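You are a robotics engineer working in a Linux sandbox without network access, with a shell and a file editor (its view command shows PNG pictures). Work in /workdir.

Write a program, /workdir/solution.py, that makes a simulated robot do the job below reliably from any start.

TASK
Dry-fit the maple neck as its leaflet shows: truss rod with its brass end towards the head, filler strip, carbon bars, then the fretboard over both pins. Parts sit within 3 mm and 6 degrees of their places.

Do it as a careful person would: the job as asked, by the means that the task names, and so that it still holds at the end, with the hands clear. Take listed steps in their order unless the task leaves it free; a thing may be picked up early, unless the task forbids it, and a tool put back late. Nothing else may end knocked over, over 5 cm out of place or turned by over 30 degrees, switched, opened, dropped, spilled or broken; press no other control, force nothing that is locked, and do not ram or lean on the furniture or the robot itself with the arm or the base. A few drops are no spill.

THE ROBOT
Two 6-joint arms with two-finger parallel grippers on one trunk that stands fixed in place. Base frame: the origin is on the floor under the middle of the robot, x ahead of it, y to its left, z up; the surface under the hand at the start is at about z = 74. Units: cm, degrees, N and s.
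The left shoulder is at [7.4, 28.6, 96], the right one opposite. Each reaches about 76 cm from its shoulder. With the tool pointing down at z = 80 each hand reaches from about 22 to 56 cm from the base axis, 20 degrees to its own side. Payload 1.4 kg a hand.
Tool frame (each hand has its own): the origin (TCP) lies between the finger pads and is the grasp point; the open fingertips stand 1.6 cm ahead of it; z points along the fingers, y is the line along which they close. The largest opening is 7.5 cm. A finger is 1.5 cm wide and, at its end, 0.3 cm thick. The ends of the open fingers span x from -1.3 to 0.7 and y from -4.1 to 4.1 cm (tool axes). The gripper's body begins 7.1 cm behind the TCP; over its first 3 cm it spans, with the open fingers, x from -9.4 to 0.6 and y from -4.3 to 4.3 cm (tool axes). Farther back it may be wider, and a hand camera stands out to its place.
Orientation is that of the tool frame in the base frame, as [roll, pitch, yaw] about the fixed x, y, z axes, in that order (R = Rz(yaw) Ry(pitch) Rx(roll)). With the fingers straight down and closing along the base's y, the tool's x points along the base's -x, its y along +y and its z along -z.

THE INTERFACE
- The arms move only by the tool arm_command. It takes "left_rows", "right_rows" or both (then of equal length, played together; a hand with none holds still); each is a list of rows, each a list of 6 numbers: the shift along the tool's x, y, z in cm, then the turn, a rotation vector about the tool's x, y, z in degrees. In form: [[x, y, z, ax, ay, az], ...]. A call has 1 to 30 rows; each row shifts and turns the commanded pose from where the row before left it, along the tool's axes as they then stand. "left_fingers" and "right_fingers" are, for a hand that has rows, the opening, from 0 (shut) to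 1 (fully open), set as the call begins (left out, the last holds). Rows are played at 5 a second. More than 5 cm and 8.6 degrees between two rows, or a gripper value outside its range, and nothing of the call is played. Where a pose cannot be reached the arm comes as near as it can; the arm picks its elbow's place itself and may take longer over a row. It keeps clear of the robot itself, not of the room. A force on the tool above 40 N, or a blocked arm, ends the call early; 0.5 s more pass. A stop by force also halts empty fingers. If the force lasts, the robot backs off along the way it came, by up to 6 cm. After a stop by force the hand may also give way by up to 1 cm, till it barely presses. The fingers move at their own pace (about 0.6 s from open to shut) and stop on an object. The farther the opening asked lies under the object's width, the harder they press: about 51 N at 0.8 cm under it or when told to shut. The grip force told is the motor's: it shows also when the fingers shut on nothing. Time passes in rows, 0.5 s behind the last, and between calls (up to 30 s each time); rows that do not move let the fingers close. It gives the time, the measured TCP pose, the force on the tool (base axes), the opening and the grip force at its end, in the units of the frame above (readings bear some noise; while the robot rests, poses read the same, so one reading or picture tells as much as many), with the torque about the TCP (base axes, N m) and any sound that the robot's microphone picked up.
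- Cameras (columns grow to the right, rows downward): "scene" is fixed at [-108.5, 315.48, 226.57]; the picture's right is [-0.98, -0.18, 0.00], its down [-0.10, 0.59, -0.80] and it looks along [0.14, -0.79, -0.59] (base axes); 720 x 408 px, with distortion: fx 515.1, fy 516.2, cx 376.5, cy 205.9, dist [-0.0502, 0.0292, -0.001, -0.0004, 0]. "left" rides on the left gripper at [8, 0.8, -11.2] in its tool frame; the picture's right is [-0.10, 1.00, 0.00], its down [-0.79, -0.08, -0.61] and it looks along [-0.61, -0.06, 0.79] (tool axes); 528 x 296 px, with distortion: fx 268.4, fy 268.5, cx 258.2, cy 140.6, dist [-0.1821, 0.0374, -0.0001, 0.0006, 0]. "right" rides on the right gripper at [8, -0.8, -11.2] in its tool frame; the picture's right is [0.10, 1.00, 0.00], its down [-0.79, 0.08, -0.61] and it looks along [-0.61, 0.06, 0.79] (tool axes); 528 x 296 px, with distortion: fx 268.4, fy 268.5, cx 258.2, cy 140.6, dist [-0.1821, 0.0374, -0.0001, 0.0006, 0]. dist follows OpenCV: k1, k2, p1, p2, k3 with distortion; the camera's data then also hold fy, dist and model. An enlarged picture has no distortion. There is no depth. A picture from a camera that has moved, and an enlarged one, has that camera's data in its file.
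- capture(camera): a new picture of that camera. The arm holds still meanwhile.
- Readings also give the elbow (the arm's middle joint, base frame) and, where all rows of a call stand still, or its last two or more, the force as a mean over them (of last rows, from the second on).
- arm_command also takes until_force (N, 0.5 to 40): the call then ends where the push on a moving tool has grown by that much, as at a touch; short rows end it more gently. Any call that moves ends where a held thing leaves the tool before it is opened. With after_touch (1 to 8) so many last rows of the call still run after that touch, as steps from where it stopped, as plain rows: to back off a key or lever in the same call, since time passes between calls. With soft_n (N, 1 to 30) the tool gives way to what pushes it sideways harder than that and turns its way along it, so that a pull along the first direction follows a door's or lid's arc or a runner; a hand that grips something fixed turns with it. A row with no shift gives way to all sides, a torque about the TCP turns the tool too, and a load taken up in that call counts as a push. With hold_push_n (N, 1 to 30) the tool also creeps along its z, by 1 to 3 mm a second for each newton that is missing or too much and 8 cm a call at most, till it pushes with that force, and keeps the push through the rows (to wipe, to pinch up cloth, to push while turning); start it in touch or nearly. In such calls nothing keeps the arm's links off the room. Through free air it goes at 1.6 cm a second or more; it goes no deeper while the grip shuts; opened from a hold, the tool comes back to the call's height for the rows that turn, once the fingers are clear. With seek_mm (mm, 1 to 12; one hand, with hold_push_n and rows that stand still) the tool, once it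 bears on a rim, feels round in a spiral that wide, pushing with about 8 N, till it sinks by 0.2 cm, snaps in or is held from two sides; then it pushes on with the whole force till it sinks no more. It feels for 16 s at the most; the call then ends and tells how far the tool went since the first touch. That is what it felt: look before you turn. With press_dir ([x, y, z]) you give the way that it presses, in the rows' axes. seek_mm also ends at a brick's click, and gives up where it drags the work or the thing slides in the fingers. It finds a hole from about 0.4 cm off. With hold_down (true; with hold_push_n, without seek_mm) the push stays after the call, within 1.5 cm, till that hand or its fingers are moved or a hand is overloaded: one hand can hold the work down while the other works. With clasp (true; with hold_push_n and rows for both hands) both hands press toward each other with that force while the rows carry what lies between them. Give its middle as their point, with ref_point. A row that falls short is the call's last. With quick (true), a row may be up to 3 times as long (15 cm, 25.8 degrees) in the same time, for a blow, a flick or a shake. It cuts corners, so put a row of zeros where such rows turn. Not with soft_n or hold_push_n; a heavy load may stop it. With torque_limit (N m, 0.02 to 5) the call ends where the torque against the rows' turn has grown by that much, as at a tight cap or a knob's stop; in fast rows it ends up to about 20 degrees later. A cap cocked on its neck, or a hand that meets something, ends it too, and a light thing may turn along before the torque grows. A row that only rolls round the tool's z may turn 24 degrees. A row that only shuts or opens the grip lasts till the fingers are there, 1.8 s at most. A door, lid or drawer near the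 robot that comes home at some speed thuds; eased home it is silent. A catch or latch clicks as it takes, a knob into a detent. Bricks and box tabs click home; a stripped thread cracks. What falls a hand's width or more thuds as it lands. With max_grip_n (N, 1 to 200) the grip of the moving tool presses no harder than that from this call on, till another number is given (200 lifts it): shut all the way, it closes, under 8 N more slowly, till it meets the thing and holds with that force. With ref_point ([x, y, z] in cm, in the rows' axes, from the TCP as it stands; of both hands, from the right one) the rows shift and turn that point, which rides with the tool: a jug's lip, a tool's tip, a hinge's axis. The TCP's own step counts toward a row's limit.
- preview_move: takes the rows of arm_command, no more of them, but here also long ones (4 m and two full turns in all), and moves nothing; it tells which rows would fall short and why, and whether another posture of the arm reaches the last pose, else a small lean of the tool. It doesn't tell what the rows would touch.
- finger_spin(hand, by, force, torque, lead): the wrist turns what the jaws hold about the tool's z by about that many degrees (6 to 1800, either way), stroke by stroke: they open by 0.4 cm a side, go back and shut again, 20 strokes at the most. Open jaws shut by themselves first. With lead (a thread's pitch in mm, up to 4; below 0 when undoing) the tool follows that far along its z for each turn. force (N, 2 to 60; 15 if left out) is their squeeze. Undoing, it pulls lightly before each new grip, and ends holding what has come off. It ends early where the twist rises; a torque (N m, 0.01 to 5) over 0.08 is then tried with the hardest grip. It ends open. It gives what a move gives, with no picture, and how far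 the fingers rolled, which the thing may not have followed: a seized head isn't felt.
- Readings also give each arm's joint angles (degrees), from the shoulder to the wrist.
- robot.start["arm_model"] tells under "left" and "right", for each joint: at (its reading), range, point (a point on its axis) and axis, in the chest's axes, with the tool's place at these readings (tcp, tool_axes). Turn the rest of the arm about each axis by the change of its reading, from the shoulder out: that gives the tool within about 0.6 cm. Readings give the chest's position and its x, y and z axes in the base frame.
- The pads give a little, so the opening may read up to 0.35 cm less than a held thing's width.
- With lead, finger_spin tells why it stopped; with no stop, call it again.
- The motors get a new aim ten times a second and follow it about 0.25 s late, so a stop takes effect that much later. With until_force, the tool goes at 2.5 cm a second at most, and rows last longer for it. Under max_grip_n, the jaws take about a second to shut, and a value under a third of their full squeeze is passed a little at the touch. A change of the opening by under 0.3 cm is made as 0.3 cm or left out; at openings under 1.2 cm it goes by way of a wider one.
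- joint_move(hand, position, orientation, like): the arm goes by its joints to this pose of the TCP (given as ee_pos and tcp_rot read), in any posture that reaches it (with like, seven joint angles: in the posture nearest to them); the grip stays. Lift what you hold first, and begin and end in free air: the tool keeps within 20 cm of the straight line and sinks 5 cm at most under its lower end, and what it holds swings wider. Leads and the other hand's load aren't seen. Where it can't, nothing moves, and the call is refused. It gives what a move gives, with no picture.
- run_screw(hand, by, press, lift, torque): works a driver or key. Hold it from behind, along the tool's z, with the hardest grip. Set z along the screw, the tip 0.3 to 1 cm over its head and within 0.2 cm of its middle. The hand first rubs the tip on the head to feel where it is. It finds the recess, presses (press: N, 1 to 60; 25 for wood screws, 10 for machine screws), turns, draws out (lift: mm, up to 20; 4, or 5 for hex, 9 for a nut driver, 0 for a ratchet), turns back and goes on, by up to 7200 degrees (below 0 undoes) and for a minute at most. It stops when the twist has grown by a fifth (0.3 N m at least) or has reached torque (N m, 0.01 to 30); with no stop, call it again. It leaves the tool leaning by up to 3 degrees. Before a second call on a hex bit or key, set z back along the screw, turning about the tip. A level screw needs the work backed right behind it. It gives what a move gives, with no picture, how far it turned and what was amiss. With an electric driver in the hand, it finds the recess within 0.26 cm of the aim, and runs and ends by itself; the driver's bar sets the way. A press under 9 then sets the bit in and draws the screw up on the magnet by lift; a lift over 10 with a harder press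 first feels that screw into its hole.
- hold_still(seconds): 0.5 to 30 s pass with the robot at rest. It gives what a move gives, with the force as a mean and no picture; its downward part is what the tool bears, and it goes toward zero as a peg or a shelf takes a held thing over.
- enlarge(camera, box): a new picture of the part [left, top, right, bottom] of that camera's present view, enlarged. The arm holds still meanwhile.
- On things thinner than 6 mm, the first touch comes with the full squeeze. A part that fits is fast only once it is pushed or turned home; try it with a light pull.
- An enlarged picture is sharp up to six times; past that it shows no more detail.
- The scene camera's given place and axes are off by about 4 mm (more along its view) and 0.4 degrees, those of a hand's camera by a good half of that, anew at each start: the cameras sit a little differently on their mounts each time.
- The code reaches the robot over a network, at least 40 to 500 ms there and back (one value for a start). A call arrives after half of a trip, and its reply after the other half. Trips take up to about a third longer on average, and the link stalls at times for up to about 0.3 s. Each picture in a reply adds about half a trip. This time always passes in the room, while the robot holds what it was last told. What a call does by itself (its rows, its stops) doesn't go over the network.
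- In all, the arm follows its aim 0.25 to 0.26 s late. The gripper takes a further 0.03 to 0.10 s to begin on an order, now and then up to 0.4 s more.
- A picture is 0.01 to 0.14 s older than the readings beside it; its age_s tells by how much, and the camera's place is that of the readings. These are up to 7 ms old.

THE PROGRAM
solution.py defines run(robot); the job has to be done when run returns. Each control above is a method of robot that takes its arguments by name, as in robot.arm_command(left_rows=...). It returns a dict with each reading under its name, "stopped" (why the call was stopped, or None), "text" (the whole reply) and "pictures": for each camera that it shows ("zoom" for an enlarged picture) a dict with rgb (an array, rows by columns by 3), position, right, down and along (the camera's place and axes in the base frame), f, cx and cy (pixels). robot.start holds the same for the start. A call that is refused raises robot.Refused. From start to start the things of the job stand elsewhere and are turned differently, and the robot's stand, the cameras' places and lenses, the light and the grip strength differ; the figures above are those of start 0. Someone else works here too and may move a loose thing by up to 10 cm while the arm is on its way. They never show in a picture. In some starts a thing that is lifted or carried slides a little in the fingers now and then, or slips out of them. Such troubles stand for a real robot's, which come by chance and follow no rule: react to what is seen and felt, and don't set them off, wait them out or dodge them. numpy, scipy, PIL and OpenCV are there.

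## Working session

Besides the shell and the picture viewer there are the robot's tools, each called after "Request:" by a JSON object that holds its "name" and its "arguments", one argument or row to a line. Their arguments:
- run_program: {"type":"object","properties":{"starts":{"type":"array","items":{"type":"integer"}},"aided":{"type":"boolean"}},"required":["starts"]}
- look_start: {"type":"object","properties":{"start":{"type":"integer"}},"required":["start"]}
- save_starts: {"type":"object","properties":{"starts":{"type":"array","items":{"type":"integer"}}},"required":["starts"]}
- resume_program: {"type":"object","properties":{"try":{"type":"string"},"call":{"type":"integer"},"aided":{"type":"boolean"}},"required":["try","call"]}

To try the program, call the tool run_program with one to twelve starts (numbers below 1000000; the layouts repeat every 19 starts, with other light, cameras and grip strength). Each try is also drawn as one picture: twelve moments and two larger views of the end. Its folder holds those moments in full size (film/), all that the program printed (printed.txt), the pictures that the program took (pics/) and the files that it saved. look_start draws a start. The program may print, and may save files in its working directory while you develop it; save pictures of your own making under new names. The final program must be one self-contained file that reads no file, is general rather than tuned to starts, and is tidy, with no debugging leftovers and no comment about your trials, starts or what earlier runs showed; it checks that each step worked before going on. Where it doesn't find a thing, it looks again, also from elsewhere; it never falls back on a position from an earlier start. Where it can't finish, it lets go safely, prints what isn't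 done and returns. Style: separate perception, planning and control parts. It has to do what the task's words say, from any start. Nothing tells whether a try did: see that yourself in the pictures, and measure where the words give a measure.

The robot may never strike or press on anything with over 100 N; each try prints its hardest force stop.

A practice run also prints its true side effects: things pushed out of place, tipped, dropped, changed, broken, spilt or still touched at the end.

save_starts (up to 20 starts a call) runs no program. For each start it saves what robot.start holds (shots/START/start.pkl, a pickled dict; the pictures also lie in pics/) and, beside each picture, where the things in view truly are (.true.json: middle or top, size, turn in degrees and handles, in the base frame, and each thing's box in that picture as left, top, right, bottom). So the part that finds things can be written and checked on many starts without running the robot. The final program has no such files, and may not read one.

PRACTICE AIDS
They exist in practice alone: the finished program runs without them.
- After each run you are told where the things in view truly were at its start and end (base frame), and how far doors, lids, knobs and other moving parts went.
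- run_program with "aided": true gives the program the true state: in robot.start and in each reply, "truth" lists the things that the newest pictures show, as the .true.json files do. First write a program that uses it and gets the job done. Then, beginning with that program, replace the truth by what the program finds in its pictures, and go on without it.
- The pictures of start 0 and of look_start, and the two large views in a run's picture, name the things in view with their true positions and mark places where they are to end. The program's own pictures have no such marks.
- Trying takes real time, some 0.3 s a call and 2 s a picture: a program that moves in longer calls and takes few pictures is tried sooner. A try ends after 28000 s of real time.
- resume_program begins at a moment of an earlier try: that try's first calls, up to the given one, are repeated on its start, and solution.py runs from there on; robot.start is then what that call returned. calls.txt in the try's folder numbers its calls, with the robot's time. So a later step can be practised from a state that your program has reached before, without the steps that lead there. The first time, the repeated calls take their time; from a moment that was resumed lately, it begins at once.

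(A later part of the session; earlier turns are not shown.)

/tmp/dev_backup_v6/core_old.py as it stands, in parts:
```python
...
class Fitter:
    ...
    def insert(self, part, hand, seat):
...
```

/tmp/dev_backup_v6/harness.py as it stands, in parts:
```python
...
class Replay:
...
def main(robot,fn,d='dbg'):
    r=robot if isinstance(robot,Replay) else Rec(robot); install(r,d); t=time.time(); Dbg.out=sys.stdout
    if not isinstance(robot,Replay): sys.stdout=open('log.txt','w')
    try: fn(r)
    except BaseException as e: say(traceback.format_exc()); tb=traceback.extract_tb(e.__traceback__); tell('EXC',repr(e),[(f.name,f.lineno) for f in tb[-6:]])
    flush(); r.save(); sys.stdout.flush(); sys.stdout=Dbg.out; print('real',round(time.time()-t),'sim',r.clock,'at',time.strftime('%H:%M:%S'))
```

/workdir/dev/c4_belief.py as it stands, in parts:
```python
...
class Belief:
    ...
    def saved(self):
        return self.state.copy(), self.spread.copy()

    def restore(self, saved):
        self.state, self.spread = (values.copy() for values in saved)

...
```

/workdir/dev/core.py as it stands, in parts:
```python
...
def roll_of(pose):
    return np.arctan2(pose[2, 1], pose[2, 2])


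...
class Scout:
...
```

View /workdir/v/s.png

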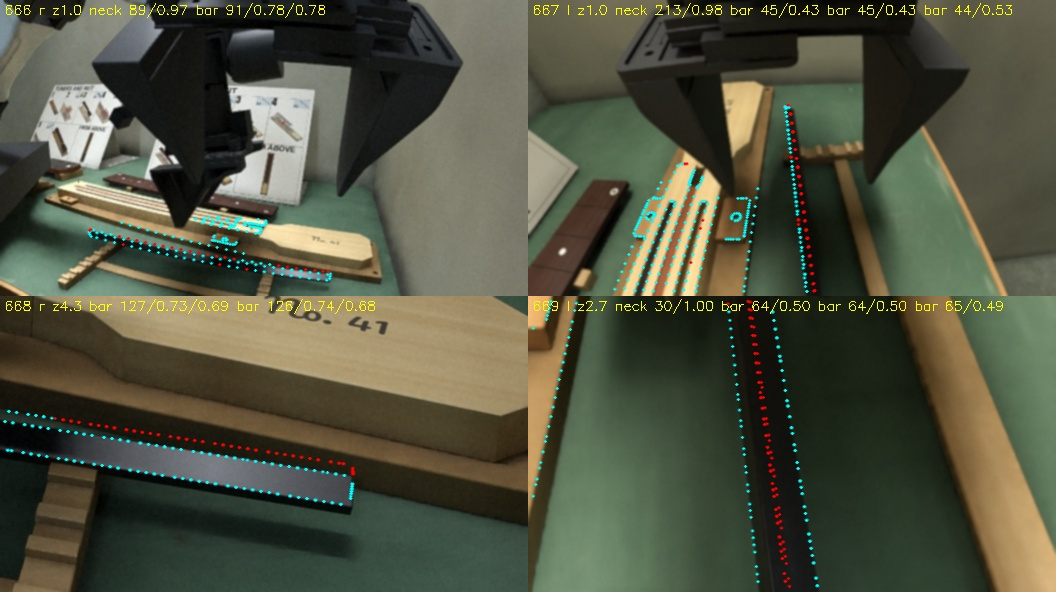

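```bash
cd /workdir; cat dev/c5_find.py; sed -n 305,420p dev/c9_job.py
```

```text
# ======================================================================================
# Perception 3: finding the things in a view from above, made from the pictures
# ======================================================================================

def table_colour(colours):
    """The green table's among these log colours, or None. Taken relative to it, colours lose the light's tint."""
    green = (colours[..., 1] > colours[..., 0] - 0.02) & (colours @ [0.5, -1, 0.5] < -0.1)
    return np.median(colours[green], axis=0) if green.sum() > 500 else None


class TopView:
    """Log colours of the table as seen from above, for things at a given height. Rows go along y, columns along x."""

    CELL = 0.23
    OVER_FLOOR = 0.6  # a part's top is taken to be this high over what it lies on
    CORNER = np.array([5.0, -72.0])
    SHAPE = (628, 348)

    def __init__(self, height):
        rows, columns = np.indices(self.SHAPE)
        self.points = np.dstack([self.CORNER + self.CELL * np.dstack([columns, rows]), np.full(self.SHAPE, height)])
        self.colour = np.zeros((*self.SHAPE, 3), np.float32)
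        self.detail = np.zeros(self.SHAPE, np.float32)

    def add(self, picture, camera, hidden):
        """Each place keeps the colour of the picture that shows it in most detail."""
        points = apply(inverse(camera), self.points)
        pixels = picture.project(points)
        coarse = points[2::4, 2::4]
        covered = hidden(coarse.reshape(-1, 3)).reshape(coarse.shape[:2])
        covered = cv2.resize(covered.astype(np.float32), self.SHAPE[::-1]) > 0
        detail = picture.focal[0] * (camera[2, 3] - self.points[0, 0, 2]) / (points ** 2).sum(axis=2)
        detail *= picture.contains(pixels, 1) & ~covered & (detail > 2.6)
        colour = np.log(picture.colours(pixels) + 10)
        table, better = table_colour(colour[detail > 0]), detail > self.detail
        if table is not None:
            self.colour[better], self.detail[better] = colour[better] - table, detail[better]

    def colours_at(self, pose, points):
        cells = np.rint((apply(pose, points)[:, 1::-1] - self.CORNER[::-1]) / self.CELL).astype(int)
        return self.colour[tuple(np.clip(cells, 0, np.subtract(self.SHAPE, 1)).T)]

    def resemblance(self, kind, pose, length):
        """How well the colours along a long part at this pose suit its kind, as far as they show; from 0 to 1."""
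        x, y = np.meshgrid(np.linspace(-0.5, 0.5, 60) * length, np.array([-1, 0, 1]) * self.CELL)
        colours = self.colours_at(pose, np.c_[x.ravel(), y.ravel(), np.zeros(x.size)]).reshape(*x.shape, 3)
        seen = colours.any(axis=2).all(axis=0)
        return (likeness(kind, *np.moveaxis(colours, 2, 0)).max(axis=0) * seen).sum() / max(seen.sum(), 30)

    def sweep(self, pattern, length, count):
        """The best places for a long straight thing, as (score, pose); pattern rates its cross-section from 0 to 1."""
        seen = (self.detail > 0).astype(np.float32)
        if not seen.any():
            return []
        centre, radius = cv2.minEnclosingCircle(cv2.convexHull(cv2.findNonZero(seen)))
        size, cells = 2 * int(radius) + 41, int(length / self.CELL) | 1
        found = []
        for angle in rad(np.arange(0, 180, 1.5)):
            turn = rotation(angle * Z_AXIS)[:2, :2]
            warp = np.c_[turn, centre - turn @ [size // 2, size // 2]]
            values, known = (cv2.warpAffine(layer, warp, (size, size), flags=cv2.INTER_LINEAR | cv2.WARP_INVERSE_MAP)
                             for layer in (self.colour, seen))
            rating = np.clip(pattern(*cv2.split(cv2.blur(values, (5, 1)))), 0, 1)
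            rating = (cv2.dilate(rating, np.ones((3, 1))) - 0.4) * (cv2.erode(known, np.ones((7, 5))) > 0.99)
            inner, outer = (cv2.boxFilter(rating, -1, (n, 1), normalize=False) for n in (cells, cells + 16))
            score = cv2.blur((2 * inner - outer) / (0.6 * cells), (3, 3))
            for _ in range(count):
                _, top, _, (column, row) = cv2.minMaxLoc(score)
                score[max(row - 7, 0):row + 8] = -1
                place = self.CORNER + self.CELL * warp @ [column, row, 1]
                found.append((top, frame((*place, self.points[0, 0, 2]), angle * Z_AXIS)))
        best = []
        for score, pose in sorted(found, key=lambda item: -item[0]):
            if score > 0.15 and len(best) < count and not any(overlap(pose, other, length) for _, other in best):
                best.append((score, pose))
        return best


def overlap(pose, other, length):
    """Whether two long things would lie along one another."""
    points = apply(inverse(other) @ pose, np.linspace(-0.5, 0.5, 21)[:, None] * length * X_AXIS)
    return ((np.abs(points[:, 1]) < 1.1) & (np.abs(points[:, 0]) < length / 2)).mean() > 0.3


def reversed_pose(pose):
    return pose @ frame(turn=np.pi * Z_AXIS)


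def aside(layer, cells):
    return np.roll(layer, cells, axis=0)


def ridge(layer, cells=5):
    return layer - np.maximum(aside(layer, cells), aside(layer, -cells))


def likeness(kind, red, green, blue):
    """How well log colours, relative to the table's, suit this kind of part; from 0 to 1."""
    redder, bluer, scatter = {"rod": (-0.3, 0.66, 0.42), "filler": (0.68, -0.12, 0.12), "bar": (0.19, 0.16, 0.1),
                              "board": (0.48, 0.04, 0.1)}[kind]
    return np.exp(-0.5 * (np.hypot(red - green - redder, blue - green - bluer) / scatter) ** 4)


def neck_pattern(red, green, blue):
    """Three dark channels between four bright lands."""
    groove = ridge(-(red + green) / 2, 3)
    return np.minimum(groove, np.minimum(aside(groove, 6), aside(groove, -6))) / 0.15


def rod_pattern(red, green, blue):
    return np.minimum(ridge(blue - red), blue - red - 0.15) / 0.25


def filler_pattern(red, green, blue):
    return np.minimum(ridge(red - green), red - green - 0.25) / 0.2


def bar_pattern(red, green, blue):
    """Black, or grey where it mirrors the light, and not the shaded side of something coloured."""
    colour = cv2.dilate(np.maximum(red - green - 0.5, blue - red - 0.45), np.ones((5, 1)))
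    return np.minimum(np.maximum(ridge(-green) / 0.25, ridge(blue - green) / 0.09), -colour / 0.08)


def board_pattern(red, green, blue):
    tint = (red + blue) / 2 - green
    inside = np.minimum(aside(tint, 8), aside(tint, -8))
    return np.minimum(inside - np.maximum(aside(tint, 16), aside(tint, -16)) + 0.04, inside - 0.12) / 0.12


def fallen_board_pattern(red, green, blue):
    """It may lean, or be half hidden, and so look narrow."""
    return cv2.blur(cv2.erode(likeness("board", red, green, blue), np.ones((5, 1))), (1, 9)) / 0.6


def candidates(view, kind, ahead=X_AXIS):
    """The poses at which a thing of this kind may lie, the likeliest first. In doubt it points ahead."""
    pattern, length, count, least = {
        "neck": (neck_pattern, 37.2, 2, 0.15),
        "rod": (rod_pattern, 38.1, 2, 0.4),
        "filler": (filler_pattern, 40.6, 3, 0.4),
        "bar": (bar_pattern, 37.0, 6, 0.4),
        "board": (board_pattern, NECK_LENGTH, 2, 0.35),
        "fallen board": (fallen_board_pattern, NECK_LENGTH, 1, 0.35)}[kind]
    poses = [pose if pose[:3, 0] @ ahead > 0 else reversed_pose(pose)
             for score, pose in view.sweep(pattern, length, count) if score > least]
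    patch = np.array([(x, y, 0) for x in (-0.3, 0, 0.3) for y in (-0.3, 0, 0.3)])

    def brass(pose):
        return np.sort(view.colours_at(pose, 2 * patch + (NUT_X - SLEEVE_X) * X_AXIS) @ YELLOWER)[-3:].mean()

    def dots(pose):
        return np.mean([view.colours_at(pose, patch + (*dot, 0))[:, 2].max() for dot in DOTS])

    if kind == "rod":
        poses = [reversed_pose(pose) if brass(reversed_pose(pose)) > brass(pose) + 0.2 else pose for pose in poses]
        return [pose @ frame(-SLEEVE_X * X_AXIS) for pose in poses]
    if kind == "board":
        return [max(pose, reversed_pose(pose), key=dots) for pose in poses]
    return poses


# ======================================================================================
# Perception 4: how a fallen part lies
# ======================================================================================

class CrossSection:
    """Votes of pictures from several sides on a long part's roll, z and y at one place along it.

    Places in the section are complex numbers, y + z j, in the axes of a level pose on the table.
    """

    CELL, ROLLS = 0.04, rad(np.arange(-90, 90, 5))

    def __init__(self, part, pose):
        self.kind, self.pose = part.kind, pose
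        half = 2.2 + part.width / 2
        self.places = np.arange(-half, half, self.CELL) + 1j * np.arange(-0.5, 6, self.CELL)[:, None]
        corners = np.array([1, 1, -1, -1]) * part.width / 2 + np.array([1j, -1j, -1j, 1j]) * part.height / 2
        self.corners = np.outer(np.exp(1j * self.ROLLS), corners)
        self.votes = np.tile(np.float32(-0.1 * self.places.real ** 2), (len(self.ROLLS), 1, 1))

    def points(self, places, x=0.0):
        return apply(self.pose, np.stack(np.broadcast_arrays(x, places.real, places.imag), axis=-1))

    def at(self, layer, shift):
        """The layer's values this far from each place."""
        warp = np.c_[np.eye(2), (shift.real / self.CELL, shift.imag / self.CELL)]
        return cv2.warpAffine(np.float32(layer), warp, layer.shape[::-1], flags=cv2.INTER_LINEAR | cv2.WARP_INVERSE_MAP)

    def keep_out_of(self, solids, pose):
        """Rules out the places at which the part would reach into the table, or into these solids at this pose."""
        points = apply(inverse(pose), self.points(self.places))
        gap = np.min([self.places.imag, *(solid.distance(points) for solid in solids)], axis=0)
        for votes, corners in zip(self.votes, self.corners):
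            votes -= 10 * np.clip(-0.1 - np.min([self.at(gap, corner) for corner in corners], axis=0), 0, 1)

    def add(self, picture, camera, hidden, table):
        """A picture votes for edges at the part's corners, for its colour between them, and for others beyond."""
        eye = complex(*(inverse(self.pose) @ camera)[1:3, 3])
        ahead, across = 2j - eye, np.arange(-7, 7, 0.02)
        lines = self.points(2j + 1j * ahead / abs(ahead) * across, np.linspace(-2, 2, 15)[:, None])
        pixels = picture.project(apply(inverse(camera), lines))
        colours = np.log(np.median(picture.colours(pixels), axis=0) + 10) - table
        step = np.linalg.norm(np.roll(colours, 3, axis=0) - np.roll(colours, -3, axis=0), axis=1)
        peaks = (step >= cv2.dilate(step, np.ones((9, 1))).ravel()) * step ** 2 / (step ** 2 + 0.2 ** 2)
        edges = np.minimum(np.convolve(peaks, np.exp(-0.5 * (np.arange(-12, 13) / 4) ** 2), "same"), 1)

        rays = (self.places - eye) / ahead
        lines = np.minimum(np.searchsorted(across, rays.imag / rays.real * abs(ahead)), len(across) - 1)
        coarse = apply(inverse(camera), self.points(self.places[2::4, 2::4] + 0.25j))
        covered = cv2.resize(np.float32(hidden(coarse.reshape(-1, 3)).reshape(coarse.shape[:2])), lines.shape[::-1])
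        seen = picture.contains(pixels, 3).all(axis=0)[lines] & (covered < 0.5)
        edges, like = ((values[lines] - 0.4) * seen for values in (edges, likeness(self.kind, *colours.T)))
        for votes, corners in zip(self.votes, self.corners):
            sighted = corners / ahead * abs(ahead)
            first, last, nearest = sighted.imag.argmin(), sighted.imag.argmax(), sighted.real.argmin()
            beyond = 0.16 * np.exp(1j * np.angle(corners[last] - corners[first]))
            votes += self.at(edges, corners[first]) + self.at(edges, corners[last])
            votes += sum(self.at(like, place) for place in np.linspace(corners[first], corners[last], 11)[1:-1]) / 6
            votes -= 0.4 * (self.at(like, corners[first] - beyond) + self.at(like, corners[last] + beyond))
            if np.abs(sighted[[first, last]].imag - sighted[nearest].imag).min() > 0.1:
                votes += np.maximum(self.at(edges, corners[nearest]), 0)

    def joined(self, section):
        """The pose of the part's middle that this section and one farther along agree on best; None if on none."""
        rows, columns = round(2.2 / self.CELL), round(1 / self.CELL)  # how far apart the two places may be
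        window = np.ones((2 * rows + 1, 2 * columns + 1), np.uint8)
        askew = (2 * (np.abs(self.ROLLS) > rad(50)) if self.kind == "board"
                 else np.minimum(np.abs(np.sin(2 * self.ROLLS)), 0.5) * 4.4)
        votes = self.votes + [cv2.dilate(layer, window) for layer in section.votes] - askew[:, None, None]
        say('   votes', votes.max())
        if votes.max() < 5.2:
            return None
        roll, *cell = np.unravel_index(votes.argmax(), votes.shape)
        apart = (self.places - self.places[tuple(cell)]) / self.CELL
        in_window = (np.abs(apart.real) < columns + 0.5) & (np.abs(apart.imag) < rows + 0.5)
        partner = np.where(in_window, section.votes[roll], -np.inf)
        near, far = self.points(self.places[tuple(cell)]), section.points(self.places.flat[partner.argmax()])
        x, y, z = unit(far - near)
        say('   section', round(np.degrees(self.ROLLS[roll])), near, far, round(float(votes.max()), 1))
        turn = Rotation.from_euler("xyz", (self.ROLLS[roll], -np.arcsin(z), np.arctan2(y, x)))
        return frame((near + far) / 2, turn.as_matrix())


def attitudes(part, middle):
    """The ways in which a part with this cross-section may lie: whether overturned, and its middle's pose."""
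    if part.kind == "board":
        return list(itertools.product((False, True), (middle, reversed_pose(middle))))
    roll = roll_of(middle)
    on_side = abs(roll) > rad(45 if part.kind == "filler" else 65)
    return [(on_side and part.kind != "filler", middle @ frame(turn=on_side * -np.sign(roll) * np.pi / 2 * X_AXIS))]
    A strip's middle is where the fingers hold it.
    """

    # How closely the leading end (x, y, z) and the middle (y, z) have to follow a step.
    ENTERING = (0.3, 0.06, 0.2, 0.1, 0.8)
    POISED = (0.06, 0.08, 0.2, 0.08, 0.3)
    SINKING = (0.1, 0.1, 0.15, 0.1, 0.1)
    ZIGZAG = np.array([1, -1, 1, -1, 1, -1, 0.5, 0])

    def __init__(self, scout, part):
        super().__init__(scout, part, part.holder)
        self.face(self.belief.pose(self.neck))
        self.lead = self.end if part.kind in ("bar", "board") else -1  # the middle channel has a wall at the heel only
        ends = (PINS if part.kind == "board" else part.axis(2))[::-self.lead]
        middle = (ends.mean(axis=0) if part.kind == "board"
                  else apply(inverse(self.belief.local(part)), TIP_Z * Z_AXIS) * X_AXIS)
        self.marks = np.array([ends[0], middle, ends[1]]) - part.height * Z_AXIS

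    def standing(self):
        """For the underside's leading end, middle and other end: the offset from its place, and its height."""
        pose = inverse(self.belief.pose(self.neck)) @ self.belief.pose(self.part)
        return apply(pose, self.marks) - (self.marks + self.part.seat) * (1, 1, 0)

    def off(self, where):
        """The shift that is still needed to get to where: the leading end's x, y, z and the middle's y, z."""
        return where - self.standing().ravel()[[0, 1, 2, 4, 5]]

    def slanted(self, where):
        """The part's pose when it has got to where."""
        x, _, end, y, middle = where
        pitch = (middle - end) / (self.marks[0, 0] - self.marks[1, 0])
        shift = (*self.part.seat[:2] + (x, y), middle + pitch * self.marks[1, 0])
        return self.belief.pose(self.neck) @ frame(shift, pitch * Y_AXIS) @ frame(self.part.height * Z_AXIS)

    def posture_for(self, where, height=0):
        return self.planner.over(self.hand, self.slanted(where) @ inverse(self.belief.local(self.part)), height)

    def tips_below(self):
        """How far the lowest fingertip reaches below the part's underside."""
        half = self.belief.arms[self.hand].gap / 2
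        tips = apply(inverse(self.belief.local(self.part)), [(x, y, TIP_Z) for x in TIP_X for y in (-half, half)])
        return -tips[:, 2].min() - self.part.height

    def measure(self):
        self.check_hold()
        verdicts = [self.peek(), self.watch(self.watcher, self.end, 14)]
        if ABSENT in verdicts:
            self.belief.loosen(self.part, (0.8, 0.05, 0.2, 1, 3, 0.5))
            self.look_closely()
            verdicts = [self.peek(), self.watch(self.watcher, self.end, 14)]
        say(caller(), ''.join('-' if v is None else 'nesW'[v] for v in verdicts), self.standing().ravel())
        if not any(verdicts):
            raise Trouble(f"the {self.part.name} does not show in the fingers")

    def carry(self, where):
        """Brings the part over its place, and the watcher beside it."""
        dipped = np.subtract(where, (0, 0, 1.5, 0, 0))
        postures = np.array([self.posture_for(where, 3.5), self.posture_for(where), self.posture_for(dipped)])
        self.driver.travel(self.hand, postures[0])
        self.check_hold()
        self.post(self.watcher, self.slanted(where), self.end, postures)
        self.measure_hold((0.3, 0.02, 0.05, 0.5, 1.0, 0.2))

    def hover(self, where):
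        for _ in range(4):
            self.driver.approach(self.hand, self.posture_for(where))
            self.measure()
            if (np.abs(self.off(where)) < (0.35, 0.35, 0.45, 0.25, 0.35)).all():
                break

    def steer(self, shift, tolerance, sways=np.zeros((1, 5))):
        """Shifts the leading end and the middle by so much, with these sways on the way."""
        points = apply(self.belief.pose(self.part), self.marks[:2])
        onward = self.planner.small_step(self.hand, points, shift, tolerance)
        aside = [self.planner.small_step(self.hand, points, sway, tolerance, True) for sway in sways]
        self.driver.step_by(self.hand, np.outer(np.linspace(0, 1, len(sways) + 1)[1:], onward) + aside)
        self.belief.loosen(self.part, (0.08, 0.01, 0.04, 0.3, 0.4, 0.1))
        self.measure()

    def settle(self, where, tolerance, within):
        """Steers toward where till the part is within so much of it, and tells whether it got there."""
        for _ in range(4):
            if (np.abs(self.off(where)) < within).all():
                break
            self.steer(self.off(where), tolerance)
        return (np.abs(self.off(where)) < within).all()

    def withdraw(self):
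        self.driver.lift(self.hand, 2.5)
        self.belief.loosen(self.part, (0.1, 0.01, 0.05, 0.3, 1.0, 0.1))
        self.measure()

    def let_go(self):
        self.driver.relax(self.hand)
        self.belief.hand_over(self.part, None)
        self.driver.fingers(self.hand, self.belief.arms[self.hand].gap + 0.9 + 0.2 * self.part.width)
        self.driver.lift(self.hand, 6)
        self.driver.fingers(self.hand, FULL_GAP)

    def lay_down(self):
        """Lays the part back where this hand took it up, or else on the neck."""
        grip, source = inverse(self.belief.local(self.part)), self.part.source
        on_neck = self.slanted((0, 0.7, 0.3, 0.7, 0.3)) @ grip
        for tool in [source[0] @ grip, source[1], on_neck] if source else [on_neck]:
            with contextlib.suppress(Trouble):
                self.driver.travel(self.hand, self.planner.over(self.hand, tool, 5))
                self.driver.approach(self.hand, self.planner.over(self.hand, tool, 0.1))
                break
        self.let_go()


class StripPlacing(Placing):
    def run(self):
        where = np.array([-0.45 * self.lead, 0, 0.65, 0, 1.0])
        self.carry(where)
        for width in (0.2, 0.3, 0.4):
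```

```bash
cd /workdir; cat dev/harness.py; cat dev/sol_tip.py; cat dev/sol_drop2.py; grep -c examined runs/06[5-8]_*/printed.txt runs/06[5-8]_*/*.log 2>/dev/null | grep -v ':0'; ls runs/068_start4; cat dev/lg.py
```

```text
import pickle,time,os,sys,traceback
import numpy as np, cv2
import core
from core import *
from dbg import *
np.set_printoptions(suppress=True,linewidth=170,precision=2)
class Rec:
    def __init__(s,robot): s.r=robot; s.start=robot.start; s.Refused=robot.Refused; s.log=[]; s.clock=0
    def __getattr__(s,n):
        def f(**k):
            r=getattr(s.r,n)(**k); s.clock=r.get('clock',s.clock); e=dict(r)
            if 'pictures' in e: e['pictures']={c:{**p,'rgb':cv2.imencode('.png',np.asarray(p['rgb']))[1]} for c,p in e['pictures'].items()}
            s.log.append((n,k,e)); s.last=r
            if r.get('sound') or (n=='arm_command' and any(w in r['text'] for w in('sound','short','thud'))): print('   TEXT',[l for l in r['text'].split('\n') if any(w in l for w in('sound','short','thud'))])
            return r
        return f
    def save(s): pickle.dump((dict(s.start),s.log),open('rec.pkl','wb'))
def load(path):
    st,log=pickle.load(open(path,'rb'))
    for n,k,e in log:
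        for p in e.get('pictures',{}).values(): p['rgb']=cv2.imdecode(p['rgb'],1)
    return st,log
class Replay:
    def __init__(s,path): s.start,s.log=load(path); s.i=0; s.Refused=ValueError; s.clock=0
    def __getattr__(s,n):
        def f(**k):
            if s.i>=len(s.log): raise SystemExit('replay over')
            m,kk,e=s.log[s.i]; s.i+=1
            if m!=n: raise SystemExit(f'replay diverged at {s.i}: {m} vs {n}')
            s.clock=e.get('clock',s.clock); s.last=e; return e
        return f
    def save(s): pass
class Dbg: n=0; cur=None; robot=None; dir='dbg'
def flush():
    c=Dbg.cur
    if c: cv2.imwrite(f'{Dbg.dir}/{c["n"]:03d}.jpg',overlay(c['p'],c['S'],1,c['t'])); print('   pic',c['t']+c['x'])
    Dbg.cur=None
def say(*a): flush(); print('[%5.1f]'%Dbg.robot.clock,*a,flush=True)
def tell(*a): say(*a); print('[%5.1f]'%Dbg.robot.clock,*a,file=Dbg.out)
def caller():
    f=sys._getframe(2); n=[]
    while f and f.f_code.co_name not in('run','fit'): n.append(f.f_code.co_name); f=f.f_back
    return '/'.join(x for x in n[::-1] if x!='steer')
def install(robot,d='dbg'):
    Dbg.robot=robot; Dbg.dir=d; os.makedirs(d,exist_ok=True); core.say=say; core.tell=tell; core.caller=caller
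    take,match,absorb,follow=Belief.take,Belief.match,Belief.absorb,Driver.follow
    def t(s,h,data):
        flush(); p=take(s,h,data); Dbg.n+=1; Dbg.cur=dict(n=Dbg.n,p=p,S=[],t=f'{Dbg.n} {h[0]} z{p.focal[0]/268:.1f}',x=''); return p
    def m(s,h,b,*a,**k):
        r=match(s,h,b,*a,**k); c=Dbg.cur
        if c and r is not None and r.picture is c['p'] and len(c['S'])<8: c['S'].append(r); c['t']+=f' {b.kind[:4]} {r.count}/{r.quality:.2f}'+(f'/{r.end_quality:.2f}' if r.end_quality>=0 and b.kind!='neck' else '')
        return r
    def ab(s,h,b,sm):
        T0=s.relative(h,b)[0]; tool=inverse(T0)@inverse(s.mount(h)); absorb(s,h,b,sm); d=inverse(T0)@s.relative(h,b)[0]
        q=np.zeros(3) if b.holder else tool[:3,3]; e=apply(d,q)-q; w=np.degrees(turn_of(d))
        if Dbg.cur and (abs(e).max()>.12 or abs(w).max()>.35): Dbg.cur['x']+=f' |{b.name.split()[-1][:4]} {e} {w}'
    def fo(s,h,P,speed,*a,**k):
        flush(); q0=s.belief.joints(h)
        try: return follow(s,h,P,speed,*a,**k)
        finally:
            A=s.belief.arms[h]; q=s.belief.joints(h); e=A.chain.forward(q)[:3,3]-A.chain.forward(np.array(P[-1]))[:3,3]
            if hasattr(robot,'last'): print(f'   go {h[0]} {robot.clock:.0f}s #{len(robot.log)}',A.told[:3,3].round(1),'dq',np.degrees(P[-1]-q0).round(1),'eq',np.degrees(q-P[-1]).round(1),'e',e,'F',robot.last.get(h+'_ft_force'),'gap',A.gap)
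    Belief.take,Belief.match,Belief.absorb,Driver.follow=t,m,ab,fo
def main(robot,fn,d='dbg'):
    r=robot if isinstance(robot,Replay) else Rec(robot); install(r,d); t=time.time(); Dbg.out=sys.stdout
    if not isinstance(robot,Replay): sys.stdout=open('log.txt','w')
    try: fn(r)
    except BaseException as e: say(traceback.format_exc()); tb=traceback.extract_tb(e.__traceback__); tell('EXC',repr(e),[(f.name,f.lineno) for f in tb[-6:]])
    flush(); r.save(); sys.stdout.flush(); sys.stdout=Dbg.out; print('real',round(time.time()-t),'sim',r.clock,'at',time.strftime('%H:%M:%S'))
import sys; sys.path.insert(0,'/workdir/dev')
from harness import *
def job(robot):
    F=Fitter(robot); lift=Driver.lift_part; done=set()
    rng=np.random.default_rng(int(abs(robot.start['right_ee_pos'][0]*1000+robot.start['left_ee_pos'][1]*77)))
    def lp(s,part,height):
        if height!=6 or part.name in done: return lift(s,part,height)
        done.add(part.name); h=part.holder; B=s.belief; tool=B.tool(h); gap=B.arms[h].gap
        for a in rng.permutation([-15,-11,-7,7,11,15]):
            T=tool@turned_about((TIP_Z-0.2)*Z_AXIS,rotation(rad(a)*Y_AXIS)); q=s.planner.posture(h,T); up=s.planner.over(h,T,5)
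            if not np.isnan([q,up]).any(): break
        else: return lift(s,part,height)
        core.tell('TIP',part.name,-a)
        s.fingers(h,gap+1.0); s.follow(h,[q],3); s.fingers(h,0)
        s.follow(h,[s.planner.over(h,T,3),s.planner.over(h,tool,6)],4)
    Driver.lift_part=lp
    F.run()
def run(robot): main(robot,job)
if __name__=='__main__': main(Replay(sys.argv[1]+'/rec.pkl'),job,'/workdir/v/dbg')
import sys; sys.path.insert(0,'/workdir/dev')
from harness import *
import json,os
names={'rod':'truss rod','filler':'mahogany filler strip','bar':'carbon bar','board':'slotted fretboard'}
CFG=json.load(open('/workdir/dev/drop.json'))
def job(robot):
    F=Fitter(robot); B=F.belief; D=F.driver; key=int(abs(robot.start['left_ee_pos'][0])*1000); rng=np.random.default_rng(key+CFG.get('seeds',{}).get(str(key),CFG['seed']))
    def truth(part,p):
        T=[t for h in HANDS for t in robot.r.capture(camera=h).get('truth',[]) if t['name']==names[part.kind]] if hasattr(robot,'r') else []
        if not T: return None
        N=inverse(B.pose(F.neck))
        if part.kind=='bar': T=[t for t in T if not(abs(t['centre'][2]-76.9)<.06 and t['tilt']<3)] or T
        t=min(T,key=lambda t:np.hypot(*(np.array(t['centre'][:2])-p[:2]))); c=apply(N,np.array(t['centre'],float))
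        return f"x {c[0]:.1f} out {c[1]*F.planner.outward():.1f} yaw {(t['yaw']-np.degrees(heading(B.pose(F.neck)))+90)%180-90:.0f} tilt {t['tilt']} z {np.subtract(t['foot_top_z'],74).round(1)}"
    plan={}
    def drop(part,how):
        h=part.holder; P=B.pose(part)
        D.fingers(h,min(part.width+.8,7.5)); D.fingers(h,0)
        tell('DROP',part.kind,how,'from z %.1f'%(P[2,3]-74),'->',truth(part,P[:3,3])); plan.pop(part.name); raise Trouble('dropped')
    lift,travel=D.lift_part,D.travel
    def lift_part(part,height):
        lift(part,height)
        if plan.get(part.name)=='lift': drop(part,'lift')
    def trav(hand,joints,opening=None):
        held=B.held(hand)
        if held and plan.get(held[0].name)=='carry':
            f=rng.uniform(*CFG.get('f',(.1,1))); D.follow(hand,[B.joints(hand)+f*(joints-B.joints(hand))],14); drop(held[0],'carry %.1f'%f)
        travel(hand,joints,opening)
    D.lift_part,D.travel=lift_part,trav
    F.scout.find_neck(); F.ATTEMPTS=CFG['attempts']
    for k in CFG['parts']:
        part=F.parts[k]; plan[part.name]='lift' if rng.random()<CFG['lift'] else 'carry'
        try: F.fit(part); tell('OK',part.name)
        except Trouble as e:
            tell('FAILED',part.name,e,truth(part,part.last_place if part.last_place is not None else np.zeros(3))); B.forget(part); F.stand_back()
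            if CFG['stop']: break
def run(robot): main(robot,job)
calls.txt
dbg
film
film.png
log.txt
pics
printed.txt
rec.pkl
solution.py
"""lg.py RUN t0 t1 [all]: log lines between two times"""
import sys,re
t=0;a,b=float(sys.argv[2]),float(sys.argv[3]); full=len(sys.argv)>4; n=0
for l in open(f'/workdir/runs/{sys.argv[1]}/log.txt'):
    m=re.match(r'\[\s*([\d.]+)\]',l) or re.match(r'   go \w (\d+)s',l)
    if m: t=float(m[1])
    if a<=t<=b and (full or l.startswith('[') ) and not l.startswith('   TEXT'):
        n+=1
        if n<=70: print(l.rstrip().replace('array(','').replace('np.float64','')[:190])
```

```bash
cd /workdir; grep -c '\] examined' runs/0[5-6]*_*/log.txt | grep -v ':0'; cat > dev/xa.py <<'EOF'
"""xa.py RUN_startS: replays a sol_tip recording, printing the scores of both attitudes"""
import sys; sys.path.insert(0,'/workdir/dev')
from harness import *
import sol_tip
orig=Scout.choose_attitude
def ca(s,part,ways,hand,shots):
    if part.kind in('rod','bar'):
        o,m=ways[0]; b=s.belief.saved()
        print('BOTH',part.name,'voted overturned',o,'roll',round(np.degrees(roll_of(m))),file=sys.stderr)
        old=core.say; core.say=lambda *a: print('   ',*a,file=sys.stderr)
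        orig(s,part,[(o,m),(not o,m)],hand,shots); core.say=old
        s.belief.restore(b)
    orig(s,part,ways,hand,shots)
Scout.choose_attitude=ca
main(Replay('/workdir/runs/'+sys.argv[1]+'/rec.pkl'),sol_tip.job,'/tmp/xa_'+sys.argv[1])
EOF
nproc; for r in runs/068_*; do r=${r#runs/}; [ -d runs/$r ] && (timeout 550 python3 dev/xa.py $r > /tmp/xa_$r.out 2> /tmp/xa_$r.err &) ; done; sleep 400; tail -n 50 /tmp/xa_*.err; tail -n 2 /tmp/xa_*.out
```

```text
runs/053_start224/log.txt:1
runs/053_start226/log.txt:8
runs/054_start0/log.txt:3
runs/054_start1/log.txt:6
runs/054_start10/log.txt:5
runs/054_start12/log.txt:6
runs/054_start2/log.txt:7
runs/054_start3/log.txt:6
runs/054_start4/log.txt:6
runs/054_start5/log.txt:7
runs/055_start1/log.txt:17
runs/055_start11/log.txt:4
runs/055_start13/log.txt:6
runs/055_start14/log.txt:5
runs/055_start15/log.txt:4
runs/055_start18/log.txt:5
runs/055_start6/log.txt:8
runs/055_start8/log.txt:7
runs/056_start12/log.txt:1
runs/056_start13/log.txt:3
runs/056_start14/log.txt:2
runs/056_start2/log.txt:4
runs/057_start13/log.txt:3
runs/057_start14/log.txt:5
runs/057_start2/log.txt:5
runs/058_start232/log.txt:1
runs/059_start238/log.txt:5
runs/059_start246/log.txt:1
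runs/059_start248/log.txt:3
runs/060_start256/log.txt:1
runs/060_start257/log.txt:16
runs/062_start0/log.txt:4
runs/062_start1/log.txt:10
runs/062_start10/log.txt:4
runs/062_start12/log.txt:4
runs/062_start14/log.txt:4
runs/062_start2/log.txt:12
runs/062_start4/log.txt:3
runs/062_start9/log.txt:4
runs/063_start15/log.txt:7
runs/063_start4/log.txt:1
runs/067_start0/log.txt:4
runs/067_start1/log.txt:3
runs/067_start11/log.txt:1
runs/067_start4/log.txt:5
runs/067_start5/log.txt:5
runs/067_start8/log.txt:3
runs/068_start0/log.txt:5
runs/068_start4/log.txt:21
2
==> /tmp/xa_068_start0.err <==
BOTH first carbon bar voted overturned False roll -5
       attitudes [15.  23.3]
BOTH first carbon bar voted overturned False roll -10
       attitudes [16.7 14.7]
BOTH first carbon bar voted overturned False roll 0
       attitudes [30.8 24.8]
BOTH first carbon bar voted overturned False roll 0
       attitudes [30.4 25.4]
BOTH first carbon bar voted overturned True roll -20
       attitudes [35.6 15. ]

==> /tmp/xa_068_start14.err <==

==> /tmp/xa_068_start4.err <==
BOTH truss rod voted overturned False roll 45
       attitudes [ 23.6 -10.7]
BOTH truss rod voted overturned False roll 45
       attitudes [35.8 -4.1]
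BOTH truss rod voted overturned False roll 60
       attitudes [23.7  2.3]
BOTH truss rod voted overturned False roll 5
       attitudes [27.4 23.2]
BOTH first carbon bar voted overturned False roll 45
       attitudes [ 15.5 -11. ]
BOTH second carbon bar voted overturned False roll 0
       attitudes [11.5 18.5]
BOTH second carbon bar voted overturned False roll 0
       attitudes [11.  15.9]
BOTH second carbon bar voted overturned False roll 0
       attitudes [12.2 20.9]
BOTH second carbon bar voted overturned False roll 0
       attitudes [11.7 15.3]
BOTH second carbon bar voted overturned False roll 0
       attitudes [11.5 18.2]
BOTH second carbon bar voted overturned False roll 0
       attitudes [12.7 16.2]
BOTH second carbon bar voted overturned False roll 0
       attitudes [10.2 18.7]
BOTH second carbon bar voted overturned False roll 0
       attitudes [11. 15.]
BOTH second carbon bar voted overturned False roll 0
       attitudes [12.5 16.6]
BOTH second carbon bar voted overturned False roll 0
       attitudes [11.4 21.1]
BOTH second carbon bar voted overturned False roll 0
       attitudes [10.3 18.4]
BOTH second carbon bar voted overturned False roll 0
       attitudes [10.3 19.4]
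BOTH second carbon bar voted overturned False roll 0
       attitudes [24.  7.]
BOTH second carbon bar voted overturned False roll 0
       attitudes [10.5 15.2]
BOTH second carbon bar voted overturned False roll 0
       attitudes [ 9.1 16.1]
BOTH second carbon bar voted overturned False roll 0
       attitudes [10.1 16.1]

==> /tmp/xa_068_start7.err <==
==> /tmp/xa_068_start0.out <==
   go l 895s #670 [29.  27.1 97.4] dq [ -5.6 -18.5   2.4  32.7   1.6   9. ] eq [-0.5  0.1 -1.1  0.1  0.1 -0.6] e [0.45 0.22 0.39] F [3.6, -1.6, 0.9] gap 7.5
real 194 sim 894.7 at 17:39:19

==> /tmp/xa_068_start14.out <==
   go r 561s #437 [ 29.3 -29.   96.9] dq [  2.8 -16.5  -2.   34.6   5.4  16.7] eq [-3.3 -1.   1.1 -1.6 -1.2 -4.6] e [ 0.26 -1.32 -0.15] F [3.1, 0.7, 0.1] gap 7.51
real 132 sim 561.1 at 17:38:16

==> /tmp/xa_068_start4.out <==
   go r 2247s #1662 [ 29.2 -27.1  97. ] dq [-1.1 -0.2  0.5 -0.1 -0.3 -1.8] eq [ 0.9  0.2 -0.6 -0.1  0.1  2. ] e [0.25 0.51 0.13] F [0.7, 1.1, -0.5] gap 7.5
real 252 sim 2247.4 at 17:40:22

==> /tmp/xa_068_start7.out <==
   go l 713s #580 [26.5 28.5 96.9] dq [  3.8   6.9 -26.6  34.2  -8.1 -25.7] eq [ 0.5 -0.   0.5 -0.5 -0.   0.3] e [-0.04 -0.22 -0.22] F [-1.4, 0.3, -0.5] gap 7.49
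real 161 sim 713.2 at 17:38:46
```

```bash
cd /workdir; grep -E '^\[' runs/068_start0/log.txt | grep -E 'examined|thickness|TROUBLE|section|PASS|LAY|TIP' | cut -c1-150; echo; grep -E '^\[' runs/068_start4/log.txt | grep -E 'examined|thickness|TROUBLE|section|PASS|LAY|TIP' | cut -c1-150 | head -60
```

```text
[ 32.4] thickness 0.63
[ 32.4] TIP truss rod -15
[116.8] thickness 0.58
[116.8] TIP filler strip -11
[208.9] thickness 0.51
[208.9] TIP first carbon bar -15
[226.3] TROUBLE the left arm did not finish a move: stopped in row 7 (left hand): the held thing left the tool; the commanded pose is now the measured
[253.5]    section -5 [30.93 -1.8  75.62] [ 29.23 -15.7   75.62] 11.3
[263.5] examined [3, 3] False [30.16 -8.51 76.18] -7
[273.4] TROUBLE the first carbon bar is no longer where it was
[304.3]    section -10 [30.94 -1.46 75.58] [ 29.27 -15.37  75.62] 9.6
[314.3] examined [3, 3] False [30.2  -8.49 76.12] -10
[333.6] thickness 0.12
[333.6] TROUBLE the first carbon bar is not in the fingers
[367.9]    section 0 [30.61 -1.56 75.7 ] [ 28.9  -15.45  75.66] 11.4
[377.9] examined [3, 3] False [29.73 -8.5  76.02] 5
[387.5] TROUBLE the first carbon bar is no longer where it was
[415.6]    section 0 [30.59 -1.66 75.74] [ 28.85 -15.56  75.7 ] 11.6
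[425.6] examined [3, 3] False [29.74 -8.49 76.  ] 5
[436.1] TROUBLE the first carbon bar is no longer where it was
[467.9]    section 70 [30.56 -1.61 75.62] [ 28.81 -15.5   75.62] 12.1
[477.9] examined [3, 3] True [29.82 -8.48 75.82] -22
[491.8] thickness 0.95
[494.6] PASS first carbon bar right True
[500.0] TROUBLE the right arm has no free way
[502.1] PASS first carbon bar right True
[504.4] TROUBLE the right arm has no free way
[504.4] PASS first carbon bar right True
[506.8] TROUBLE the right arm has no free way
[506.8] PASS first carbon bar right True
[509.2] TROUBLE the right arm has no free way
[509.2] LAY DOWN
[543.3] thickness 0.95
[546.1] PASS first carbon bar left True
[645.1] thickness 0.49
[645.1] TIP second carbon bar 15
[670.4] TROUBLE the fingertips reach below the second carbon bar
[673.2] LAY DOWN
[699.8] thickness 0.51
[761.2] thickness 5.32
[761.2] TIP fretboard 15
[837.4] thickness 5.32

[ 38.7] thickness 0.63
[ 38.7] TIP truss rod 7
[ 59.5] TROUBLE the fingertips reach below the truss rod
[ 62.2] LAY DOWN
[ 84.0] TROUBLE the truss rod is no longer where it was
[113.1]    section 45 [33.12  1.04 75.86] [43.9 -7.9 75.7] 9.9
[128.9] examined [3, 3] False [38.17 -3.63 76.01] 51
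[154.2] thickness 0.63
[157.4] TROUBLE the left arm did not finish a move: stopped in row 7 (left hand): the held thing left the tool; the commanded pose is now the measured
[189.3]    section 45 [33.02  1.29 75.86] [43.82 -7.62 75.82] 10.7
[205.0] examined [3, 3] False [37.94 -3.16 76.15] 43
[244.8] TROUBLE the fingers did not get to the truss rod
[278.9]    section 60 [33.04  1.55 75.82] [43.82 -7.39 75.74] 10.4
[294.4] examined [3, 3] False [37.95 -3.05 75.92] 56
[324.5] thickness 0.63
[429.8] TROUBLE the truss rod did not go into its channel
[524.7] TROUBLE the truss rod did not go into its channel
[621.6] TROUBLE the truss rod did not go into its channel
[720.9] TROUBLE the truss rod did not go into its channel
[723.6] LAY DOWN
[755.7] thickness 0.12
[755.7] TROUBLE the truss rod is not in the fingers
[790.8]    section 5 [33.52  1.84 75.74] [44.41 -6.97 75.74] 10.9
[808.0] examined [3, 3] False [38.68 -2.46 76.23] 0
[828.5] thickness 0.61
[912.7] thickness 0.60
[912.7] TIP filler strip -11
[1001.4] thickness 0.49
[1001.4] TIP first carbon bar 15
[1030.8] TROUBLE the fingertips reach below the first carbon bar
[1033.5] LAY DOWN
[1056.4] TROUBLE the first carbon bar is no longer where it was
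[1088.9]    section 45 [31.48 -0.96 75.78] [42.36 -9.77 75.7 ] 7.6
[1105.9] examined [3, 3] False [36.81 -5.7  76.  ] 48
[1131.5] thickness 0.51
[1221.9] thickness 0.51
[1221.9] TIP second carbon bar 15
[1247.7] TROUBLE the fingertips reach below the second carbon bar
[1250.5] LAY DOWN
[1276.6] TROUBLE the second carbon bar is no longer where it was
[1311.3]    section 0 [36.24  3.35 75.74] [47.07 -5.53 75.98] 10.1
[1321.7] examined [3, 3] False [41.66 -1.12 76.29] 0
[1335.5] TROUBLE the second carbon bar is no longer where it was
[1366.3]    section 0 [36.26  3.34 75.74] [47.09 -5.53 75.94] 10.1
[1376.7] examined [3, 3] False [41.67 -1.11 76.29] 0
[1393.8] TROUBLE the second carbon bar is no longer where it was
[1429.3]    section 0 [36.27  3.38 75.74] [47.07 -5.53 75.94] 10.0
[1439.5] examined [3, 3] False [41.68 -1.1  76.28] 0
[1456.8] TROUBLE the second carbon bar is no longer where it was
[1492.8]    section 0 [36.24  3.31 75.78] [47.09 -5.53 75.94] 10.1
[1503.2] examined [3, 3] False [41.62 -1.12 76.37] 0
[1520.1] TROUBLE the second carbon bar is no longer where it was
[1556.3]    section 0 [36.26  3.34 75.78] [47.09 -5.53 75.98] 9.9
[1566.6] examined [3, 3] False [41.67 -1.11 76.32] 0
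[1578.2] TROUBLE the second carbon bar is no longer where it was
[1613.5]    section 0 [36.12  3.4  75.78] [47.   -5.42 75.94] 9.6
[1623.3] examined [3, 3] False [41.7  -1.06 76.24] 0
[1639.8] TROUBLE the second carbon bar is no longer where it was
[1673.7]    section 0 [36.33  3.28 75.78] [47.18 -5.56 75.94] 10.1
[1683.5] examined [3, 3] False [41.67 -1.1  76.3 ] 0
```

```bash
cd /workdir; for r in 060_start257 062_start1 062_start2 063_start15 067_start0 067_start4 067_start5 067_start8 067_start1; do echo == $r; grep -E '^\[' runs/$r/log.txt | grep -E 'examined|thickness|TROUBLE|OK|FAILED|DROP' | grep -A2 examined | grep -v '^--' | sed -e 's/TROUBLE the //' -e 's/is no longer where it was/LOST/' | cut -c1-72 | head -24; done
```

```text
== 060_start257
[ 85.0] examined [3, 3] True [ 33.4  -21.23  75.85] 3
[115.5] fingers did not get to the truss rod
[157.8] examined [3, 3] True [ 33.19 -21.32  75.88] 4
[221.5] examined [3, 3] True [ 33.42 -21.36  75.87] 4
[235.9] thickness 0.50
[235.9] truss rod is caught by its corners, or another part with it
[276.9] examined [3, 3] False [ 32.31 -21.52  76.08] 44
[314.5] fingers did not get to the truss rod
[359.0] examined [3, 3] False [ 31.99 -22.16  76.58] 43
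[396.0] fingers did not get to the truss rod
[440.5] examined [3, 3] False [ 32.08 -22.    76.44] 43
[477.6] fingers did not get to the truss rod
[523.2] examined [3, 3] False [ 32.3  -21.51  76.08] 44
[561.1] fingers did not get to the truss rod
[606.2] examined [3, 3] False [ 32.06 -22.14  76.45] 43
[621.3] truss rod LOST
[663.0] examined [3, 3] False [ 32.28 -21.51  76.09] 44
[686.1] thickness 0.12
[686.1] truss rod is not in the fingers
[731.2] examined [3, 3] True [ 33.96 -21.91  75.8 ] 3
[749.9] thickness 1.85
[749.9] truss rod is caught by its corners, or another part with it
[793.8] examined [3, 3] False [ 34.08 -21.92  76.  ] 3
[860.2] examined [3, 3] True [ 34.7  -22.07  75.82] 4
== 062_start1
[123.8] examined [3, 3] False [ 35.77 -22.89  74.94] 1
[147.8] thickness 0.64
[195.9] OK truss rod
[313.7] examined [3, 0] False [ 34.53 -18.59  75.92] 3
[347.4] examined [3, 3] False [ 34.8  -18.42  75.81] -2
[381.6] thickness 0.61
[423.3] OK filler strip
[532.0] examined [3, 0] False [ 30.98 -22.66  75.56] -3
[589.6] examined [0, 1] False [ 34.06 -20.15  76.6 ] -8
[620.6] right arm did not finish a move: out of reach
[686.9] examined [0, 0] False [ 33.65 -20.99  76.34] 7
[726.2] examined [1, 0] False [ 30.37 -22.24  76.12] -8
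[765.4] examined [3, 3] False [ 33.14 -19.86  76.26] -2
[771.2] left arm did not finish a move: out of reach
[815.1] examined [0, 0] False [ 33.86 -20.04  75.65] 5
[827.1] right arm did not finish a move: out of reach
[848.1] right arm did not finish a move: out of reach
[930.6] examined [3, 3] True [ 31.76 -22.97  75.86] -23
[946.3] thickness 0.99
[1085.5] OK first carbon bar
== 062_start2
[ 94.3] examined [3, 3] True [ 37.44 -12.36  75.81] 4
[126.8] fingers did not get to the truss rod
[170.9] examined [3, 3] True [ 37.41 -12.43  75.81] 4
[201.2] thickness 0.12
[201.2] truss rod is not in the fingers
[243.9] examined [3, 3] True [ 37.14 -12.43  75.82] 5
[276.6] fingers did not get to the truss rod
[321.2] examined [3, 3] True [ 37.16 -12.45  75.86] 3
[382.9] examined [3, 3] True [ 37.06 -12.42  75.84] 4
[414.3] fingers did not get to the truss rod
[460.4] examined [3, 3] True [ 37.04 -12.44  75.83] 4
[491.0] fingers did not get to the truss rod
[535.2] examined [3, 3] True [ 36.78 -12.46  75.82] 4
[597.2] examined [3, 3] True [ 37.4  -12.67  75.82] 4
[627.1] thickness 0.12
[627.1] truss rod is not in the fingers
[668.1] examined [3, 3] True [ 36.82 -12.44  75.63] 4
[691.4] thickness 0.98
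[789.0] OK truss rod
[886.6] examined [3, 3] False [ 33.86 -11.84  75.78] 2
[903.6] thickness 0.58
[945.0] OK filler strip
[1035.2] examined [0, 0] True [ 54.1  -54.99  74.87] 0
[1069.5] examined [3, 3] True [ 39.93 -14.26  75.42] -2
== 063_start15
[ 92.2] examined [3, 3] False [ 36.75 -13.37  74.94] 2
[129.1] fingers did not get to the truss rod
[171.5] examined [3, 3] False [ 36.82 -13.31  74.77] 2
[244.8] examined [3, 3] False [ 36.71 -13.24  74.79] 2
[278.2] fingers did not get to the truss rod
[321.5] examined [3, 3] False [ 36.67 -13.21  74.88] 2
[385.5] examined [3, 0] True [ 35.45 -13.54  75.88] 3
[414.4] examined [3, 3] True [ 35.9  -13.41  74.91] 1
[434.8] thickness 0.12
[434.8] truss rod is not in the fingers
[476.2] examined [3, 3] True [ 36.04 -13.59  74.81] 1
[494.0] thickness 0.97
[614.4] thickness 0.62
== 067_start0
[169.8] examined [3, 3] False [25.73 -9.14 75.62] 2
[188.5] thickness 0.58
[231.6] right arm did not finish a move: stopped in row 3 (right hand): 
[815.1] examined [3, 3] False [ 35.13 -11.43  76.37] 3
[850.1] fingers did not get to the second carbon bar
[894.7] examined [3, 3] False [ 35.1  -11.53  76.39] 3
[911.1] thickness 0.51
[988.4] thickness 5.32
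[1116.1] examined [3, 3] False [44.22 -0.67 78.3 ] 0
[1129.8] thickness 5.32
== 067_start4
[ 91.7] examined [0, 3] False [38.82 -3.85 76.48] 3
[132.8] examined [3, 3] False [38.99 -3.64 76.21] -1
[152.8] thickness 0.61
[233.0] thickness 0.60
[291.9] examined [3, 3] False [34.68 -7.86 75.83] 0
[314.5] thickness 0.60
[394.2] thickness 0.49
[851.5] examined [3, 3] False [37.63 -6.24 76.06] -1
[873.2] thickness 0.49
[957.1] thickness 0.49
[1404.5] examined [3, 3] False [42.7  -2.48 76.08] 4
[1429.9] thickness 0.49
[1492.6] thickness 5.32
== 067_start5
[ 83.5] examined [3, 3] False [ 41.84 -17.27  76.16] 3
[111.9] thickness 0.61
[184.6] thickness 0.58
[233.3] examined [3, 3] False [ 35.88 -17.88  75.82] 4
[258.6] thickness 0.58
[356.7] thickness 0.50
[497.2] examined [3, 3] False [ 45.42 -17.44  76.2 ] 2
[506.9] second carbon bar LOST
[548.6] examined [3, 3] False [ 45.32 -17.54  76.31] 1
[565.5] second carbon bar LOST
[605.6] examined [3, 3] False [ 45.87 -17.28  75.89] -52
[627.3] thickness 0.50
[717.9] thickness 5.37
== 067_start8
[481.2] examined [1, 0] True [ 65.96 -10.72  75.85] -2
[508.5] examined [3, 0] False [ 66.45 -10.65  75.72] -1
[534.4] examined [3, 3] False [ 66.22 -10.88  75.8 ] 0
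[553.4] thickness 5.21
[607.3] thickness 5.33
== 067_start1
[533.2] examined [3, 3] False [ 38.33 -30.48  78.61] 6
[550.6] thickness 5.34
[556.0] right arm did not finish a move: stopped in row 10 (right hand):
[633.0] examined [3, 3] False [ 37.63 -29.95  78.35] -1
[650.8] thickness 5.34
[655.2] right arm did not finish a move: stopped in row 9 (right hand): 
[707.7] examined [3, 3] False [ 37.59 -29.67  78.3 ] 0
[724.9] thickness 5.31
```

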